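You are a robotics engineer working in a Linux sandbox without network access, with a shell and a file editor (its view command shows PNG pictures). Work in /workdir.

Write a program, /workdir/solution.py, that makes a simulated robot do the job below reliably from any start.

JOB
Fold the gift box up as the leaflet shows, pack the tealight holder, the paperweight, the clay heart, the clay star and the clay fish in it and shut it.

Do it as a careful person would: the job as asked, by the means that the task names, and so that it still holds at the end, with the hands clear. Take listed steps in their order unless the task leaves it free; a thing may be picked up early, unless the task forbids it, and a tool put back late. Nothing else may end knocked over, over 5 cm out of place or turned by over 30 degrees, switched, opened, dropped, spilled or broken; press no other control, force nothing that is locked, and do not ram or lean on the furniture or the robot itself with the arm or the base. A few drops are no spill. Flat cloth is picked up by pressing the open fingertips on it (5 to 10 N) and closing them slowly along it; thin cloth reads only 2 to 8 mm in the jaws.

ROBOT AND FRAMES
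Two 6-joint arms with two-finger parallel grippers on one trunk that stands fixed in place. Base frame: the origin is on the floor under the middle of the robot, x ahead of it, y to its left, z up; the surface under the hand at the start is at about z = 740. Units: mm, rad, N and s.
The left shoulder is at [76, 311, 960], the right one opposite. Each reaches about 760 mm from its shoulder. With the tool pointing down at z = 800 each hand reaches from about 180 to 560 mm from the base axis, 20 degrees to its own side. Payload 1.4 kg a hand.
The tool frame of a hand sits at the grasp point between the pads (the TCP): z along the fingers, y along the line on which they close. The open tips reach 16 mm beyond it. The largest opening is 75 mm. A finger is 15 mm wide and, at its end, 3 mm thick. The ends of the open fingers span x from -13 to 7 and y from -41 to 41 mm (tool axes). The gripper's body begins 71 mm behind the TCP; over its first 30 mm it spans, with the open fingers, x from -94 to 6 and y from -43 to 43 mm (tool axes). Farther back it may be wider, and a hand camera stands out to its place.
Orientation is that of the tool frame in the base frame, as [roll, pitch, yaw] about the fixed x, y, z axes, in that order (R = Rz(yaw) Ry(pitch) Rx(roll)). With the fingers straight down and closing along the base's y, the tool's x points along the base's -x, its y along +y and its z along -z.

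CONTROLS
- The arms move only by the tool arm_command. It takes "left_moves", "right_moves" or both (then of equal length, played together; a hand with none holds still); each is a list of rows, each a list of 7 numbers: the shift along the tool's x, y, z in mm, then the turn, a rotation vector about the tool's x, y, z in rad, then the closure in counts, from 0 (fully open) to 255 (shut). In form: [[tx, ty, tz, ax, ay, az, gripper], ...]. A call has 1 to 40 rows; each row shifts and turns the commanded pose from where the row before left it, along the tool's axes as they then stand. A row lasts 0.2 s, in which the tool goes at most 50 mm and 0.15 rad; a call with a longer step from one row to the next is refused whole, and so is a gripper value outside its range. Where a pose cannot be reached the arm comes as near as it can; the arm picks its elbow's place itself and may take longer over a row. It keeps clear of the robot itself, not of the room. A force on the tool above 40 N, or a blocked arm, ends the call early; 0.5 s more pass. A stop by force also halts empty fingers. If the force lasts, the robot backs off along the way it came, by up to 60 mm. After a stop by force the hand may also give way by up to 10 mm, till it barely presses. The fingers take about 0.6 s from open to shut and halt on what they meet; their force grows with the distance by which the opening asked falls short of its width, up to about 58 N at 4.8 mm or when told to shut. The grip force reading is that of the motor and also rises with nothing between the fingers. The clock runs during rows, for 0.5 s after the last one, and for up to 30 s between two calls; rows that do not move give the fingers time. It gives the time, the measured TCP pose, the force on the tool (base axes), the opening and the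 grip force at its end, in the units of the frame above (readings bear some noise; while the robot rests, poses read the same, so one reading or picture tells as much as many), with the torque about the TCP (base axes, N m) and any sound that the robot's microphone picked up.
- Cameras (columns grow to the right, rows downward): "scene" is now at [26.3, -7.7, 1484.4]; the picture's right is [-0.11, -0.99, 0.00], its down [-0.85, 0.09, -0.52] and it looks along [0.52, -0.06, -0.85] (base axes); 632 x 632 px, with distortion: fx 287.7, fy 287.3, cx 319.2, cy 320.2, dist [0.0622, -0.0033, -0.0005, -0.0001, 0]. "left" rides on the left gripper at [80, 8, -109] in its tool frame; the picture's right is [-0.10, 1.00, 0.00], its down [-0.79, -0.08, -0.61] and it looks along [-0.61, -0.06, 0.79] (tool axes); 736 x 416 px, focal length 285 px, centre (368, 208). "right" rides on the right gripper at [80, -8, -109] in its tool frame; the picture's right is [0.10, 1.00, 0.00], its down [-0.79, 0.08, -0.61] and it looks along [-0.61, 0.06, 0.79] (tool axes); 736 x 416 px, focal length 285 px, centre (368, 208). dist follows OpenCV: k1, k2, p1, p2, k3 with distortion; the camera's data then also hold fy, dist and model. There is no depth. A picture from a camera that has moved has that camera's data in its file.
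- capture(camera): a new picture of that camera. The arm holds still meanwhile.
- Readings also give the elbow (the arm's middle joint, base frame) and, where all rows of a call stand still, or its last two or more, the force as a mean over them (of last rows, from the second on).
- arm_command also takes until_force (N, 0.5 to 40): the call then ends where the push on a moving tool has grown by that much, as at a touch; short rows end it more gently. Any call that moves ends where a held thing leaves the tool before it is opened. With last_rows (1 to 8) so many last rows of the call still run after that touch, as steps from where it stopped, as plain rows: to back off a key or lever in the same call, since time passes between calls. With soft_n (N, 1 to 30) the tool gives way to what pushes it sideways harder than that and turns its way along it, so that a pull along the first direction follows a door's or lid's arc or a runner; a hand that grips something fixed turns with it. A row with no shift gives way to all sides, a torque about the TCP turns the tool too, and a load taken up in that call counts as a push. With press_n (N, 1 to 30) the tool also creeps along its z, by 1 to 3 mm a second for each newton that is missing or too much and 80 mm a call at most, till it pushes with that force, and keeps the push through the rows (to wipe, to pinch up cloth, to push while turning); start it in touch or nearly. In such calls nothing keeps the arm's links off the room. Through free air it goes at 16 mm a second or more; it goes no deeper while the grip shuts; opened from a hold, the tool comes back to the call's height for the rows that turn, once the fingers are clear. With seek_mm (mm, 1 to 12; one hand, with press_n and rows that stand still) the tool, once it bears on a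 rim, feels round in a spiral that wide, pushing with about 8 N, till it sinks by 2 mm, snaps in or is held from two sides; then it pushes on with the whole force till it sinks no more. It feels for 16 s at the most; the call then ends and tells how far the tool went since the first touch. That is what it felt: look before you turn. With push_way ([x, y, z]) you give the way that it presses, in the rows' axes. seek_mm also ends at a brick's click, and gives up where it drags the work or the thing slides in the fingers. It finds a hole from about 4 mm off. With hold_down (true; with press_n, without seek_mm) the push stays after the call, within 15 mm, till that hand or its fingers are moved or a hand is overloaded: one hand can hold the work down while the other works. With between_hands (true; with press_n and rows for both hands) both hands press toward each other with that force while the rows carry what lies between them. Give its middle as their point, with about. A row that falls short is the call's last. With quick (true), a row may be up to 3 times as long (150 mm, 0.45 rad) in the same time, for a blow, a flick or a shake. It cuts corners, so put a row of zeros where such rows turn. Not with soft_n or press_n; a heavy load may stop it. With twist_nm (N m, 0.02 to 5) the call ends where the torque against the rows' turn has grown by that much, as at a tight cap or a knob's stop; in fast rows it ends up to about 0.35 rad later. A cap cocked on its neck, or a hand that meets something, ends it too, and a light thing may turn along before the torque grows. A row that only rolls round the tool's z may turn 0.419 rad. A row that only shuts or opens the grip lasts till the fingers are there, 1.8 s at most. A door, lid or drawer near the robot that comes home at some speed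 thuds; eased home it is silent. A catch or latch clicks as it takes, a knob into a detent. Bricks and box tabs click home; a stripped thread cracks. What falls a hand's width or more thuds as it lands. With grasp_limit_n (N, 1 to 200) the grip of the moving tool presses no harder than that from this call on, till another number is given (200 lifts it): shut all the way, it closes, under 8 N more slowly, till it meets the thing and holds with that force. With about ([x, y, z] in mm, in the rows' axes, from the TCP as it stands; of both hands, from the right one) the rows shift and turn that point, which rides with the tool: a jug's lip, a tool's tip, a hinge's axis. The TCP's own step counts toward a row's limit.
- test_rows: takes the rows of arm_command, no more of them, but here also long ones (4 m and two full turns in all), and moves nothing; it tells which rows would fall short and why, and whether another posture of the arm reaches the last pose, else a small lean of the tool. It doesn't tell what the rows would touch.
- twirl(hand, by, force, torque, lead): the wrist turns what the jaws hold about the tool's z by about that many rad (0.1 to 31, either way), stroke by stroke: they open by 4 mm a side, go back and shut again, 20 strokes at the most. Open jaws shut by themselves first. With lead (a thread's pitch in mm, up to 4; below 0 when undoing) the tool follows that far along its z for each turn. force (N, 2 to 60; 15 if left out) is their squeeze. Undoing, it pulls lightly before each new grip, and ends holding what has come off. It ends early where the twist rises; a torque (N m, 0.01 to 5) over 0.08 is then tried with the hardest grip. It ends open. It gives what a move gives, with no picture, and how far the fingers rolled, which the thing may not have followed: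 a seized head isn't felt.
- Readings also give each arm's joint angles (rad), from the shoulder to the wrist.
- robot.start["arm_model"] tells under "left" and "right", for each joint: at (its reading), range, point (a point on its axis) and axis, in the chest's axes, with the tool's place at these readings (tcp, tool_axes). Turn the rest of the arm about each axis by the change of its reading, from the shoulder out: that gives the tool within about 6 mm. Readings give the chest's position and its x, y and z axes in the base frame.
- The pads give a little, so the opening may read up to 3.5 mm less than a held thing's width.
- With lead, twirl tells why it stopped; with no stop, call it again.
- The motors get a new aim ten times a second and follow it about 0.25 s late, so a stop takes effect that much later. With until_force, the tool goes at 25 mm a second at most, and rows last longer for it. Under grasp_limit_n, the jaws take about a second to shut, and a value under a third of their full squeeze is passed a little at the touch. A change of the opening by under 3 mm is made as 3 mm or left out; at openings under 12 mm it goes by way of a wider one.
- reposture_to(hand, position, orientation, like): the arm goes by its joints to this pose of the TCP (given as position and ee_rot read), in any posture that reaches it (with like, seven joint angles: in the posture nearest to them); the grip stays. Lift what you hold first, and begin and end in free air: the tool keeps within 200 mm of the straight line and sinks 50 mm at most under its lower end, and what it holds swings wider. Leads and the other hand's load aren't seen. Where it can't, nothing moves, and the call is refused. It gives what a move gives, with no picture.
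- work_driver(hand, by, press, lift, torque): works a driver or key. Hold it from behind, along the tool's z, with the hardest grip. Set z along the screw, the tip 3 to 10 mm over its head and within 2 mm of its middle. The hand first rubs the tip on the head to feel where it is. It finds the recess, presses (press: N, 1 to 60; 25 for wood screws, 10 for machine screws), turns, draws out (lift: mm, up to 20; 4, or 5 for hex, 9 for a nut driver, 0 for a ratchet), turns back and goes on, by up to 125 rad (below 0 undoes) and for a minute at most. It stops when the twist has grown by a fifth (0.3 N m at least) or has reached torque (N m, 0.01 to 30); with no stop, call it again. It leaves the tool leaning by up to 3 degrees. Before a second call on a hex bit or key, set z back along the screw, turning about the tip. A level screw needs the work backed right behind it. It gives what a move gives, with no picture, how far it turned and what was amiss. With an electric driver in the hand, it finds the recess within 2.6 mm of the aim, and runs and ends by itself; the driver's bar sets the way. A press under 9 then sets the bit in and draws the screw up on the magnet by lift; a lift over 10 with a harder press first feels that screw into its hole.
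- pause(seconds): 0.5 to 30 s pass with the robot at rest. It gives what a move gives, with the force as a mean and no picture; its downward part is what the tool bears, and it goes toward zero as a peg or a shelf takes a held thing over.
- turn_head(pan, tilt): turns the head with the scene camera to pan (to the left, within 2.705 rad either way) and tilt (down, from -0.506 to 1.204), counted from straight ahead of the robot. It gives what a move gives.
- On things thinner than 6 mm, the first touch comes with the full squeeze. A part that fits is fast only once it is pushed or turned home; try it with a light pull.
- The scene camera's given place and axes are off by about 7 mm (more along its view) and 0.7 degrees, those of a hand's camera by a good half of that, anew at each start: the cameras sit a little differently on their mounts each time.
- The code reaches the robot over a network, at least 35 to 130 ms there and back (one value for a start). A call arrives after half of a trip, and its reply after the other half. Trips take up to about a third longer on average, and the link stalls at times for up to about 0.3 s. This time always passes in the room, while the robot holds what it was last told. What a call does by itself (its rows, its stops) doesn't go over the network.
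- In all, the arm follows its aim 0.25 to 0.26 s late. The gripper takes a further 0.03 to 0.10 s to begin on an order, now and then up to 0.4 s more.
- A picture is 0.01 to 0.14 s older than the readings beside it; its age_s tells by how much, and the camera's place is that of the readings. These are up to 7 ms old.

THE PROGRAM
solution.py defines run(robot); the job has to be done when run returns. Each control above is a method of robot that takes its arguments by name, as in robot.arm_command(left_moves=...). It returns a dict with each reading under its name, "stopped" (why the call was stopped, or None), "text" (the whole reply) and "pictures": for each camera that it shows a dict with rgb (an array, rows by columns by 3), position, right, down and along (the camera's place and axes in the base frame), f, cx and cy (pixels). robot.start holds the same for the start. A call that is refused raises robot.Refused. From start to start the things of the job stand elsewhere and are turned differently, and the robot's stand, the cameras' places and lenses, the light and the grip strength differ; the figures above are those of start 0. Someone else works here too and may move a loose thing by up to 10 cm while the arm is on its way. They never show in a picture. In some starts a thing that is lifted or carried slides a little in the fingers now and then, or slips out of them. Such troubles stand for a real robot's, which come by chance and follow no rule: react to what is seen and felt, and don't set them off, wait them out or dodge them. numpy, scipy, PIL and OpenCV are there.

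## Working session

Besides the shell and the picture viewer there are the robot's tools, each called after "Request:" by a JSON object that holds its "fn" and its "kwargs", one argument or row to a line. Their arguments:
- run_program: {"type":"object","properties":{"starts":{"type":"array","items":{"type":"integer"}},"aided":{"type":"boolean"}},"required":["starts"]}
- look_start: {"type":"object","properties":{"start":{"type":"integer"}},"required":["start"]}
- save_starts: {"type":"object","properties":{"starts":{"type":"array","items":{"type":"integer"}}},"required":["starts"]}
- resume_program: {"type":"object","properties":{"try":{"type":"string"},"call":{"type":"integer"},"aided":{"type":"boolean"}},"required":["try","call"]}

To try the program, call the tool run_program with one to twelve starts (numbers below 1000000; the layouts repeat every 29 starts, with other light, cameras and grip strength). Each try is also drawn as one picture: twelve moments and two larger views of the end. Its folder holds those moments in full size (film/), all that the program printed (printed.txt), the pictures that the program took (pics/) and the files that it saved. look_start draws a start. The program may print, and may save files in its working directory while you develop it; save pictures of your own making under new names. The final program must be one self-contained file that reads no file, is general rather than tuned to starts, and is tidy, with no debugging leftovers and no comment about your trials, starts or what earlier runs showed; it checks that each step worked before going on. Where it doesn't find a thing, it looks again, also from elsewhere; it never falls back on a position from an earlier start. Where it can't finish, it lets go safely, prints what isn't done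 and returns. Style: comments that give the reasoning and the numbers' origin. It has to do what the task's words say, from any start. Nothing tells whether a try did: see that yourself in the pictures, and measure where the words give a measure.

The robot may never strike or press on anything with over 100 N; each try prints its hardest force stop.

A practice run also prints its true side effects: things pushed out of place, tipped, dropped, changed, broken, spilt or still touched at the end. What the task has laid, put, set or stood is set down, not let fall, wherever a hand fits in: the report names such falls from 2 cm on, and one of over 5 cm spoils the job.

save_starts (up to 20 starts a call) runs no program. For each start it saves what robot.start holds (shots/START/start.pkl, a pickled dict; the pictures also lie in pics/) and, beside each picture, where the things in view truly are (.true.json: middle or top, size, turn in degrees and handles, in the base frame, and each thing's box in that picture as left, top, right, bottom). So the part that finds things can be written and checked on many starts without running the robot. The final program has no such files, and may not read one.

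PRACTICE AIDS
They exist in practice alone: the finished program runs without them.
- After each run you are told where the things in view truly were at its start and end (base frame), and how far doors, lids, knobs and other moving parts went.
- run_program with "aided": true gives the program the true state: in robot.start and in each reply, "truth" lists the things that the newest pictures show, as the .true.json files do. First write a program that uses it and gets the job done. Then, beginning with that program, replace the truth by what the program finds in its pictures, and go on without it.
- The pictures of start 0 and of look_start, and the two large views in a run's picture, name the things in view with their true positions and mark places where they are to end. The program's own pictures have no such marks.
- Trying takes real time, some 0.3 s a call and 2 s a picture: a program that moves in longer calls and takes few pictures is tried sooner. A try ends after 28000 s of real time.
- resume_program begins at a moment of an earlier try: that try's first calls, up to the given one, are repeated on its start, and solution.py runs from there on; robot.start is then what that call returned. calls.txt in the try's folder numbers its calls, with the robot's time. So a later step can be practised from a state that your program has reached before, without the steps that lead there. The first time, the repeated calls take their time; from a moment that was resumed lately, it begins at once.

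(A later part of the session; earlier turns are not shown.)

Request:
{"fn": "resume_program", "kwargs": {
  "try": "runs/045_start18",
  "call": 170,
  "aided": true
}}

```text
start 18: the program ran to its end; ended at 508 s after 30 calls; force stops 0; side effects: gift is still touched; picture: runs/047_start18/film.png
truly, at the start (base frame, mm): gift box middle [412.0, 99.0, 741.0], turned -178.0 degrees; tealight holder middle [312.0, -414.0, 749.0], turned 127.0 degrees; gift box inside top [412.0, 97.0, 743.0], turned -178.0 degrees; paperweight middle [535.0, -299.0, 749.0], turned -63.0 degrees; clay heart middle [388.0, 496.0, 748.0], turned 177.0 degrees; clay star middle [292.0, 346.0, 748.0], turned -171.0 degrees; clay fish middle [554.0, 331.0, 748.0], turned 111.0 degrees; gift box right lid wing middle [307.0, -127.0, 741.0], turned to 0.0 degrees (shut 90.0, open 0.0); gift box right back ear middle [294.0, -17.0, 741.0], turned to 0.0 degrees (shut 90.0, open 0.0); gift box lid middle [419.0, -121.0, 741.0], turned to 0.0 degrees (shut 90.0, open 0.0); gift box back wall middle [416.0, -14.0, 741.0], turned to -0.0 degrees (shut 90.0, open 0.0); gift box lid flap middle [422.0, -223.0, 741.0], turned to 0.0 degrees (shut 90.0, open 0.0); gift box right side middle [290.0, 95.0, 741.0], turned to 0.0 degrees (shut 90.0, open 0.0); gift box left lid wing middle [531.0, -120.0, 741.0], turned to 0.0 degrees (shut 90.0, open 0.0); gift box left back ear middle [538.0, -9.0, 741.0], turned to 0.0 degrees (shut 90.0, open 0.0); gift box left side middle [534.0, 102.0, 741.0], turned to 0.0 degrees (shut 90.0, open 0.0)
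truly, at the end (base frame, mm): gift box middle [408.0, 95.0, 741.0], turned -178.0 degrees; gift box inside top [408.0, 93.0, 743.0], turned -178.0 degrees; clay star middle [292.0, 346.0, 748.0], turned -171.0 degrees; clay fish middle [554.0, 331.0, 748.0], turned 111.0 degrees; gift box inner wall middle [405.0, 185.0, 794.0], turned to 31.9 degrees (shut 90.0, open 0.0); gift box back wall middle [411.0, -17.0, 741.0], turned to 0.2 degrees (shut 90.0, open 0.0); gift box wall top middle [404.0, 211.0, 784.0], turned to 78.5 degrees (shut 90.0, open 0.0); gift box right side middle [309.0, 92.0, 767.0], turned to 85.3 degrees (shut 90.0, open 0.0); gift box right back ear middle [311.0, -19.0, 767.0], turned to -2.4 degrees (shut 90.0, open 0.0); gift box front wall middle [405.0, 198.0, 762.0], turned to 51.3 degrees (shut 90.0, open 0.0); gift box right front ear middle [336.0, 179.0, 769.0], turned to 85.2 degrees (shut 90.0, open 0.0); gift box left front ear middle [474.0, 182.0, 768.0], turned to 85.6 degrees (shut 90.0, open 0.0); gift box left side middle [505.0, 98.0, 767.0], turned to 87.7 degrees (shut 90.0, open 0.0); gift box left back ear middle [515.0, -13.0, 767.0], turned to -12.8 degrees (shut 90.0, open 0.0); gift box lid middle [414.0, -124.0, 742.0], turned to -0.2 degrees (shut 90.0, open 0.0); gift box right lid wing middle [302.0, -131.0, 742.0], turned to 0.1 degrees (shut 90.0, open 0.0)
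truly, parts that move: gift box right lid wing turns from 90 (shut) to 0 (open) degrees: 0 at the start, 0 to 0.1 on the way, 0.1 at the end; gift box right back ear turns from 90 (shut) to 0 (open) degrees: 0 at the start, -2.5 to 0 on the way, -2.4 at the end; gift box lid turns from 90 (shut) to 0 (open) degrees: 0 at the start, -0.2 to 0 on the way, -0.2 at the end; gift box back wall turns from 90 (shut) to 0 (open) degrees: -0 at the start, -0 to 0.9 on the way, 0.2 at the end; gift box lid flap turns from 90 (shut) to 0 (open) degrees: 0 at the start, 0 to 0 on the way, 0 at the end; gift box right side turns from 90 (shut) to 0 (open) degrees: 0 at the start, 0 to 90.7 on the way, 85.3 at the end; gift box left lid wing turns from 90 (shut) to 0 (open) degrees: 0 at the start, 0 to 0 on the way, 0 at the end; gift box left back ear turns from 90 (shut) to 0 (open) degrees: 0 at the start, -12.8 to 0 on the way, -12.8 at the end
```

```bash
cd /workdir && dev/o | cut -c1-200
```

```text
13:40
take [ -4.6 144.   31.6] 2.2 31.0 fw=-0.0 top=82.2 iw=9.0 [406.0, 98.0, 741.0]
hoist [ -4.6 112.6  68.3] 2.2 30.9 fw=45.7 top=63.9 iw=8.0 [406.0, 98.0, 743.0]
drop [ -6.6 141.2  97.1] 40.4 0.0 fw=23.7 top=76.1 iw=10.5 [406.0, 98.0, 741.0]
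under [ -3.4 148.6  10.1] 75.0 0.1 fw=23.7 top=76.1 iw=10.5 ffe=85.5 nfe=85.1 fs=85.4 ns=82.7 [406.0, 98.0, 741.0]
MARK under 485.1 call 176
   s [-5.1 90.9 29.2] miss [-1.1 -6.1  1.5] F [ 0.  -0.6  1. ] 75.0 0.0 fw=26.9 top=76.1 iw=10.5 ffe=85.5 nfe=85.1 fs=85.4 ns=82.7 
   s [-5.1 90.9 29.2] miss [-0.7 -5.   0.4] F [-0.1 -1.6  0.9] 75.0 0.2 fw=28.9 top=76.1 iw=10.5 ffe=85.5 nfe=85.1 fs=85.4 ns=82.6 
   s [-5.1 83.1 39.9] miss [-0.5 -1.6  0.2] F [-0.1 -3.7  1.3] 75.0 0.2 fw=47.2 top=76.1 iw=10.5 ffe=85.5 nfe=85.1 fs=85.4 ns=82.6 
   s [-5.1 71.2 49.2] miss [-0.1  4.1 -0.7] F [-0.1 -6.5  1.8] 75.0 0.0 fw=74.0 top=75.8 iw=10.5 ffe=87.3 nfe=87.5 fs=85.0 ns=82.3 
   s [-5.1 63.4 52.6] miss [0.1 2.4 1.8] F [-0.2 -6.1  0.9] 75.0 0.4 fw=85.7 top=71.2 iw=10.5 ffe=91.3 nfe=100.8 fs=85.3 ns=82.8 
   s [-5.1 56.2 53.9] miss [ 0.2 -1.4  3.3] F [-0.2 -5.6  0.6] 75.0 0.6 fw=90.8 top=68.9 iw=10.5 ffe=97.9 nfe=107.0 fs=85.6 ns=83.6 
 T risen ([406.0, 98.0, 741.0], -177.0, 0) {'iw': 10.5, 'top': 68.9, 'fw': 90.8, 'nfe': 107.0, 'ffe': 97.9, 'ns': 83.6, 'nbe': -2.4, 'fs': 85.6, 'fbe': -12.8}
MARK risen 491.1 call 184
   s [-5.1 60.8 60.1] miss [-0.4 -1.7  2.3] F [ 0. -4.  0.] 75.0 0.2 fw=90.8 top=68.9 iw=10.5 ffe=97.8 nfe=106.9 fs=85.6 ns=83.6 
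   s [-5.1 71.1 51.4] miss [-2.6  0.3 -2.6] F [-0.1 -4.1  0.4] 48.1 1.7 fw=90.8 top=68.6 iw=10.5 ffe=97.6 nfe=105.8 fs=85.7 ns=83.8 
   s [-5.1 68.7 48. ] miss [-2.8  0.5 -2.1] F [-0.3 -3.8 -1.1] 48.1 0.9 fw=90.8 top=68.6 iw=10.5 ffe=97.6 nfe=105.8 fs=85.7 ns=83.8 
   s [-5.1 67.1 44.6] miss [-1.9 -0.5  1.7] F [-0.5 -2.3 -4.5] 47.9 0.0 fw=90.7 top=77.6 iw=17.3 ffe=97.1 nfe=105.0 fs=87.5 ns=88.3 
   s [-5.1 68.4 40.1] miss [ 0.2 -1.9  5.1] F [-0.7 -1.3 -5.5] 42.9 0.2 fw=87.5 top=95.1 iw=20.2 ffe=90.0 nfe=91.3 fs=89.7 ns=90.7 
   s [-5.1 70.5 36.7] miss [ 0.6 -1.3  1.8] F [-0.9 -1.7 -3.6] 38.1 1.0 fw=87.9 top=97.5 iw=24.4 ffe=89.7 nfe=89.6 fs=90.1 ns=90.1 
   s [-5.1 75.5 36. ] miss [0.9 0.5 0.8] F [-0.9 -3.3 -1.2] 29.1 7.8 fw=88.6 top=97.8 iw=33.9 ffe=90.1 nfe=90.1 fs=90.3 ns=90.3 
   s [-5.1 80.  36. ] miss [0.5 0.9 0.6] F [-0.8 -4.2  1. ] 20.2 9.9 fw=89.1 top=97.8 iw=50.1 ffe=90.2 nfe=90.2 fs=90.3 ns=90.3 
   s [-5.1 84.5 36. ] miss [0.4 3.4 0.3] F [-0.8 -4.1  2.2] 15.3 31.3 fw=89.3 top=96.8 iw=62.0 ffe=89.9 nfe=89.8 fs=90.3 ns=90.3 
 T rolled ([408.0, 95.0, 742.0], -178.0, 0) {'top': 96.8, 'iw': 62.0, 'fw': 89.4, 'nfe': 89.8, 'ffe': 89.8, 'ns': 90.3, 'nbe': -2.4, 'fs': 90.3, 'fbe': -12.8}
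MARK rolled 503.0 call 195
shut [-5.6 88.7 35.7] 15.3 31.1 fw=89.4 top=96.7 iw=62.2 ffe=89.6 nfe=89.6 fs=90.3 ns=90.2 [408.0, 95.0, 742.0]
open [ -6.  105.2  37.9] 55.4 0.3 fw=83.6 top=83.7 iw=34.0 ffe=89.2 nfe=89.2 fs=89.6 ns=89.6 [408.0, 95.0, 741.0]
 T  ([408.0, 95.0, 741.0], -178.0, 0) {'iw': 31.9, 'top': 78.5, 'ns': 85.3, 'nbe': -2.4, 'fw': 51.3, 'nfe': 85.2, 'ffe': 85.6, 'fs': 87.7, 'fbe': -12.8}
```

```bash
cd /workdir && ls && ls dev runs | tail -80 && wc -l dev/*.py
```

```text
dev
pics
runs
shots
solution.py
start0
tmp
dev:
base.py
core.py
e10.py
e11.py
e12.py
e13.py
e14.py
e15.py
e16.py
e17.py
e2.py
e3.py
e4.py
e5.py
e6.py
e7.py
e8.py
e9.py
film.py
fold.py
front.py
front2.py
job0.py
mk.sh
mont.py
o
see.py
util.py
vis.py

runs:
002_start1
004_start13
005_start18
006_start18
006_start28
007_start18
008_start18
009_start18
010_start18
011_start18
012_start18
013_start18
014_start18
015_start18
016_start18
017_start18
018_start18
019_start18
020_start18
021_start18
022_start18
023_start18
024_start18
025_start18
026_start18
027_start18
028_start18
029_start18
030_start18
031_start18
032_start18
033_start18
034_start18
035_start18
036_start18
037_start18
038_start18
039_start18
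040_start18
041_start18
042_start18
043_start18
044_start18
045_start18
046_start18
047_start18
   62 dev/base.py
  333 dev/core.py
   15 dev/e10.py
   11 dev/e11.py
    8 dev/e12.py
   21 dev/e13.py
    9 dev/e14.py
   10 dev/e15.py
   24 dev/e16.py
   15 dev/e17.py
   21 dev/e2.py
   25 dev/e3.py
   17 dev/e4.py
   22 dev/e5.py
   17 dev/e6.py
   21 dev/e7.py
   27 dev/e8.py
   17 dev/e9.py
    6 dev/film.py
  174 dev/fold.py
  105 dev/front.py
   40 dev/front2.py
   91 dev/job0.py
   15 dev/mont.py
  264 dev/see.py
   59 dev/util.py
   76 dev/vis.py
 1505 total
```

```bash
cd /workdir && cat dev/core.py
```

```text
from collections import namedtuple

import cv2
import numpy as np
from scipy.ndimage import maximum_filter1d
from scipy.optimize import least_squares
from scipy.spatial.distance import cdist
from scipy.spatial.transform import Rotation

TABLE = 740.0
HANDS = ("left", "right")
inv = np.linalg.inv


class Trouble(Exception):
    """A step did not work, and trying again did not help."""


# ---------------------------------------------------------------- geometry

def turn(vector):
    return Rotation.from_rotvec(np.asarray(vector, float)).as_matrix()


def turn_of(matrix):
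    return Rotation.from_matrix(matrix[:3, :3]).as_rotvec()


def about(axis, degrees):
    return turn(np.radians(degrees) * np.eye(3)["xyz".index(axis)])


def frame(axes=np.eye(3), origin=(0, 0, 0)):
    pose = np.eye(4)
    pose[:3, :3] = axes
    pose[:3, 3] = origin
    return pose


def small(x):
    return frame(turn(x[3:6]), x[:3])


def carry(pose, points):
    return np.asarray(points, float) @ pose[:3, :3].T + pose[:3, 3]


def unit(vector):
    vector = np.asarray(vector, float)
    return vector / np.linalg.norm(vector, axis=-1, keepdims=True)


def on_table(x, y, yaw):
    return frame(turn([0, 0, yaw]), [x, y, TABLE])


def yaw_of(pose):
    return np.arctan2(pose[1, 0], pose[0, 0])


def between(a, b, share):
    return frame(a[:3, :3] @ turn(share * turn_of(a[:3, :3].T @ b[:3, :3])),
                 a[:3, 3] + share * (b[:3, 3] - a[:3, 3]))


def stance(facing, lean_x=0.0, lean_y=0.0):
    """Tool axes with the fingers down and the tool's x toward the azimuth `facing`;
    the wrist then leans toward +x and +y by the given degrees."""
    return about("y", lean_x) @ about("x", -lean_y) @ about("z", facing) @ np.diag([1.0, -1.0, -1.0])


# -------------------------------------------------------------------- arms

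# The fingertip as the hand cameras show it (tool axes): 11 mm wide, 2.7 mm thick.
TIP_FRONT, TIP_BACK, TIP_Z, TIP_THICK = 6.5, -4.8, 14.8, 2.7
OPEN = 75.0


def hand_balls(opening):
    """Balls (x, y, z, radius; tool axes) that cover a hand, measured in the other hand's pictures."""
    finger = np.array([(1, 1.5, 9, 6), (-3, 3, -4, 10), (-9, 6, -22, 16), (-10, 14, -44, 18), (-38, 14, -47, 17),
                       (-8, 16, -62, 18), (-41, 16, -62, 18), (-74, 16, -62, 18)]) + [0, opening / 2, 0, 0]
    body = [(x, y, -76, 21) for x in (-76, -44, -12) for y in (-25, 25)] \
        + [(-44, 0, z, 34) for z in (-105, -135, -165, -195)] \
        + [(x, 0, -122, 9) for x in (5, 25, 45, 65)] + [(87, 0, -121, 23)]
    return np.vstack([finger, finger * [1, -1, 1, 1], body])


def apart(a, b):
    """The least distance between two sets of balls."""
    return (cdist(a[:, :3], b[:, :3]) - a[:, 3:] - b[:, 3]).min(initial=999)


# One row's aim: the tool's true pose, the opening, and the push (N, and N mm about the TCP).
Aim = namedtuple("Aim", "pose opening push")


class Arm:
    """One arm: the maker's kinematics, and corrections fitted to the hand camera's pictures."""

    JOINTS = [0, 1, 3, 4, 5, 6]      # the third reading belongs to no joint
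    # Expected size of each correction: joint zeros, base shift and turn, camera
    # shift and turn, sag per N m of gravity, and play.
    SPREAD = np.r_[.02, .015, .015, .06, .04, .05, [12] * 3, [.012] * 3, [3] * 3, [.005] * 3,
                   .0001, .0006, .0006, .0015, .0015, .0001, [.001] * 6]
    STIFFNESS = np.array([80, 80, 80, 10, 10, 10.])      # N m a rad, from pressing on the table
    LEAD = 112                       # mm; an aim much farther ahead counts as a blocked arm
    USUAL = np.r_[[0] * 18, 0, .0004, .0004, .0036, .0022, 0, 0, 0, 0, .002, .002, 0]

    def __init__(self, start, name):
        self.name = name
        self.side = 1 if name == "left" else -1
        model = start["arm_model"][name]
        chest = frame(np.array(start["chest axes"]).T, start["chest position"])
        self.at, self.limits, points, axes = (np.array(model[key], float)[self.JOINTS]
                                              for key in ("at", "range", "point", "axis"))
        self.points, self.axes = carry(chest, points), unit(axes) @ chest[:3, :3].T
        self.tool = chest @ frame(turn(turn_of(np.array(model["tool_axes"]).T)), model["tcp"])
        s = self.side
        self.given_mount = frame(turn(turn_of(np.array([[-.0975 * s, -.787, -.6092],
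                                                        [.9952, -.0771 * s, -.0596 * s],
                                                        [0, -.6121, .7907]]))), [80.15, 7.8 * s, -109.3])
        self.fix = self.USUAL.copy()
        self.push = np.zeros(6)
        self.read(start)
        self.command = self.reading
        self.aim = self.pose
        self.aim_joints = self.joints
        self.opening = self.gap

    def read(self, reply):
        self.joints = np.array(reply[self.name + "_joint angles"], float)[self.JOINTS]
        self.reading = frame(Rotation.from_euler("xyz", reply[self.name + "_ee_rot"]).as_matrix(),
                             reply[self.name + "_position"])
        self.gap = reply[self.name + "_finger_gap"]
        self.force = np.array(reply[self.name + "_ft_force"], float)
        self.squeeze = reply[self.name + "_finger_force"]

    def chain(self, joints):
        """The tool's pose by the maker's model, with each joint's place and axis."""
        pose, points, axes = np.eye(4), [], []
        for point, axis, r in zip(self.points, self.axes, turn(self.axes * (joints - self.at)[:, None])):
            points.append(pose[:3, :3] @ point + pose[:3, 3])
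            axes.append(pose[:3, :3] @ axis)
            pose = pose @ frame(r, point - r @ point)
        return pose @ self.tool, np.array(points), np.array(axes)

    def gravity(self, joints, push=np.zeros(6)):
        """The load on each joint (N m): gravity, from rough link masses, less the tool's push."""
        tool, p, axes = self.chain(joints)
        centres = np.array([p[0], (p[1] + p[2]) / 2, (p[2] + p[3]) / 2, p[4], p[5], (p[5] + tool[:3, 3]) / 2])
        weights = np.triu(np.tile(9.81e-3 * np.array([0, 1.4, 1.0, .45, .4, .7]), (6, 1)))
        levers = weights @ centres - weights.sum(1)[:, None] * p
        return levers[:, 0] * axes[:, 1] - levers[:, 1] * axes[:, 0] \
            - (np.cross(axes, tool[:3, 3] - p) @ push[:3] + axes @ push[3:]) / 1000

    def bend(self, joints, fix, torque=None):
        torque = self.gravity(joints) if torque is None else torque
        return fix[:6] + fix[18:24] * torque + fix[24:30] * np.tanh(torque / .1)

    def seat(self, fix):
        return frame(origin=self.points[0]) @ small(fix[6:12]) @ frame(origin=-self.points[0])

    def true_pose(self, joints, fix=None, torque=None):
        fix = self.fix if fix is None else fix
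        return self.seat(fix) @ self.chain(joints + self.bend(joints, fix, torque))[0]

    @property
    def pose(self):
        """Where the tool truly is. The pose reading is finer than the joint readings."""
        return self.true_pose(self.joints, torque=self.gravity(self.joints, self.push)) \
            @ inv(self.chain(self.joints)[0]) @ self.reading

    @property
    def mount(self):
        return self.given_mount @ small(self.fix[12:18])

    def solve(self, goal, seed=None, push=np.zeros(6)):
        """Joint readings at which the tool truly is at goal, and by how many mm they miss it."""
        joints = np.array([0, .8, 1.3, .8, 1.57, 0]) if seed is None else seed.copy()
        goal = inv(self.seat(self.fix)) @ goal
        for step in range(50):
            if step < 3 or step % 4 == 0:
                bend = self.bend(joints, self.fix, self.gravity(joints, push))
            tool, points, axes = self.chain(joints + bend)
            miss = np.r_[goal[:3, 3] - tool[:3, 3], 200 * turn_of(goal[:3, :3] @ tool[:3, :3].T)]
            if np.linalg.norm(miss) < .03:
                break
            slope = np.vstack([np.cross(axes, tool[:3, 3] - points).T, 200 * axes.T])
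            change = np.linalg.solve(slope.T @ slope + 10 * np.eye(6), slope.T @ miss)
            joints = np.clip(joints + change * min(1, .4 / np.abs(change).max()), *self.limits.T)
        return joints, np.linalg.norm(miss)

    def wind_up(self, joints, push):
        """How far the joints' aims must lead for the soft arm to give that push."""
        tool, points, axes = self.chain(joints)
        torque = np.cross(axes, tool[:3, 3] - points) @ push[:3] + axes @ push[3:]
        lead = torque / 1000 / self.STIFFNESS
        return lead * min(1, self.LEAD / (np.linalg.norm(lead @ np.cross(axes, tool[:3, 3] - points)) + 1e-9))

    def give(self):
        """How many mm the fingertips give way for each newton (3 x 3)."""
        tool, points, axes = self.chain(self.joints)
        levers = np.cross(axes, carry(tool, [0, 0, TIP_Z]) - points)
        return levers.T @ (levers / (1000 * self.STIFFNESS[:, None]))

    def balls(self, joints, opening):
        """Balls that cover the hand, the wrist and the forearm."""
        tool, p, _ = self.chain(joints + self.bend(joints, self.fix))
        hand = hand_balls(opening)
        arm = [p[2] + s * (p[3] - p[2]) for s in np.linspace(0, 1, 7)] + [p[4], (p[3] + p[4]) / 2]
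        centres = carry(self.seat(self.fix), np.vstack([carry(tool, hand[:, :3]), arm]))
        return np.c_[centres, np.r_[hand[:, 3], [50] * 9]]

    def room(self, goal, seed=None):
        """How many rad the joints keep from their limits and from a stretched elbow at goal."""
        joints, miss = self.solve(goal, seed)
        if miss > .5:
            return -miss / 200
        return min((joints - self.limits[:, 0]).min(), (self.limits[:, 1] - joints).min(), joints[2] - .3)


def closure(opening):
    return float(np.clip(255 * (1 - opening / OPEN), 0, 255))


class Rig:
    """Moves the hands through true poses and keeps the readings."""

    def __init__(self, robot):
        self.robot = robot
        self.arms = {name: Arm(robot.start, name) for name in HANDS}
        self.left, self.right = self.arms["left"], self.arms["right"]
        self.reply = robot.start
        self.log = []  # DEV

    def take(self, reply):
        self.reply = reply
        for arm in self.arms.values():
            arm.read(reply)
        odd = [l for l in reply["text"].split("\n") if not l.startswith(("time", "left_", "right_", "chest", "head", "left joints", "right joints", "stops so", "stopped in"))]  # DEV
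        if odd or reply["stopped"]: print("  !!", reply["time"], reply["stopped"], odd)  # DEV

    def play(self, tracks, **options):
        """Runs lists of Aims, one list an arm and one Aim a row."""
        length = max(len(track) for track in tracks.values())
        for first in range(0, length, 40):
            moves = {}
            for arm, track in tracks.items():
                rows = moves[arm.name + "_moves"] = []
                for index in range(first, min(first + 40, length)):
                    arm.aim, arm.opening, arm.push = track[min(index, len(track) - 1)]
                    arm.aim_joints, miss = arm.solve(arm.aim, arm.aim_joints, arm.push)
                    if miss > 1: print("  !! miss", arm.name, round(miss, 1), arm.aim_joints.round(2))  # DEV
                    step = inv(arm.command) @ arm.chain(arm.aim_joints + arm.wind_up(arm.aim_joints, arm.push))[0]
                    shift, spin = step[:3, 3], turn_of(step)
                    share = min(1, 49 / (np.linalg.norm(shift) + 1e-9), .148 / (np.linalg.norm(spin) + 1e-9))
                    row = share * np.r_[shift, spin]
                    rows.append([*map(float, row), closure(arm.opening)])
                    near = apart(*[a.balls(a.aim_joints, a.opening) for a in self.arms.values()]); self.nearest = min(near, getattr(self, "nearest", 999))  # DEV
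                    arm.command = arm.command @ small(row)
            self.take(self.robot.arm_command(**moves, **options))
            if self.reply["stopped"] or "out of reach" in self.reply["text"]:
                self.fails = getattr(self, "fails", 0) + 1  # DEV
                if self.fails > 2: save(self); raise Trouble("DEV abort")  # DEV
                # The robot's own aim has left ours; it goes on from about where the hand is.
                for arm in self.arms.values() if self.reply['stopped'] else tracks:
                    arm.command, arm.aim, arm.aim_joints, arm.push = arm.reading, arm.pose, arm.joints, np.zeros(6)
                return False
        return True

    @staticmethod
    def track(arm, goals, step=25.0, opening=None):
        """Rows of at most `step` mm from the arm's aim through goals (poses or Aims)."""
        rows, last = [], Aim(arm.aim, arm.opening, arm.push)
        for goal in goals if isinstance(goals, list) else [goals]:
            goal = goal if isinstance(goal, Aim) else Aim(goal, None, np.zeros(6))
            if goal.opening is None:
                goal = goal._replace(opening=last.opening if opening is None else opening)
            way = inv(last.pose) @ goal.pose
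            count = int(np.ceil(max(.5, np.linalg.norm(way[:3, 3]) / step, np.linalg.norm(goal.push[:3] - last.push[:3]) / (step / 3),
                                    np.linalg.norm(turn_of(way)) / min(.13, step / 100))))
            rows += [Aim(between(last.pose, goal.pose, s), goal.opening, last.push + s * (goal.push - last.push))
                     for s in np.arange(1, count + 1) / count]
            last = goal
        return rows

    def move(self, arm, goals, step=25.0, opening=None, **options):
        return self.play({arm: self.track(arm, goals, step, opening)}, **options)

    def follow(self, arm, aims, most=14, tolerance=3.0, step=10, **options):
        """Goes through pushing Aims; where the hand lags, the push is raised (to `most` N).
        Returns by how many mm the hand lags at the last one."""
        extra = 0
        for aim in aims:
            force, way = np.linalg.norm(aim.push[:3]), unit(aim.push[:3])
            for _ in range(4):
                extra = np.clip(extra, -force, most - force)
                self.move(arm, aim._replace(push=aim.push * (1 + extra / force)), step, **options)
                lag = (aim.pose[:3, 3] - arm.pose[:3, 3]) @ way
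                if getattr(self, "loud", 0): print("   f", carry(inv(self.box), aim.pose[:3, 3]), "miss", (aim.pose[:3, 3] - arm.pose[:3, 3]) @ self.box[:3, :3], "F", round(force + extra, 1), "gap", arm.gap, arm.squeeze, {k: v for k, v in ang(self).items() if k in self.loud}, th_of(self).get("gift box", {}).get("centre"))  # DEV
                spent = force + extra > most - .1
                if abs(lag) > tolerance:
                    extra += np.clip(.3 * lag, -2.5, 2.5)
                if lag < tolerance or spent:
                    break
        return lag

    def steer(self, arm, aims, step=8, most=7.0, tolerance=3.0, **options):
        """Goes through pushing Aims. The card never resists quite as foreseen, so what the fingertips
        miss is made up by a further push of at most `most` N. Returns the last miss in mm."""
        extra = np.zeros(3)
        for aim in aims:
            for _ in range(3):
                lever = aim.pose[:3, 2] * TIP_Z
                if not self.move(arm, aim._replace(push=aim.push + np.r_[extra, np.cross(lever, extra)]), step, **options):
                    return np.inf
                miss = carry(aim.pose, [0, 0, TIP_Z]) - carry(arm.pose, [0, 0, TIP_Z])
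                if getattr(self, "loud", 0): print("   s", carry(inv(self.box) @ aim.pose, [0, 0, TIP_Z]), "miss", miss @ self.box[:3, :3], "F", (aim.push[:3] + extra) @ self.box[:3, :3], arm.gap, arm.squeeze, " ".join(f"{k}={ang(self).get(k)}" for k in self.loud), th_of(self).get("gift box", {}).get("centre", "") if "box" in self.loud else "")  # DEV
                spent = np.linalg.norm(extra) > most - .1
                extra = extra + .8 * np.linalg.solve(arm.give() + 1.0 * np.eye(3), miss)
                extra *= min(1, most / (np.linalg.norm(extra) + 1e-9))
                if np.linalg.norm(miss) < 2 * tolerance or spent:
                    break
        return np.linalg.norm(miss)

    def grip(self, arm, opening, **options):
        return self.play({arm: [Aim(arm.aim, opening, arm.push)]}, **options)

    def picture(self, camera, tag=""):
        reply = self.robot.capture(camera=camera)
        self.log.append((camera, tag, dict(reply, state={a.name: (a.joints, a.reading, a.gap, a.pose) for a in self.arms.values()})))  # DEV
        return reply["pictures"][camera]
```

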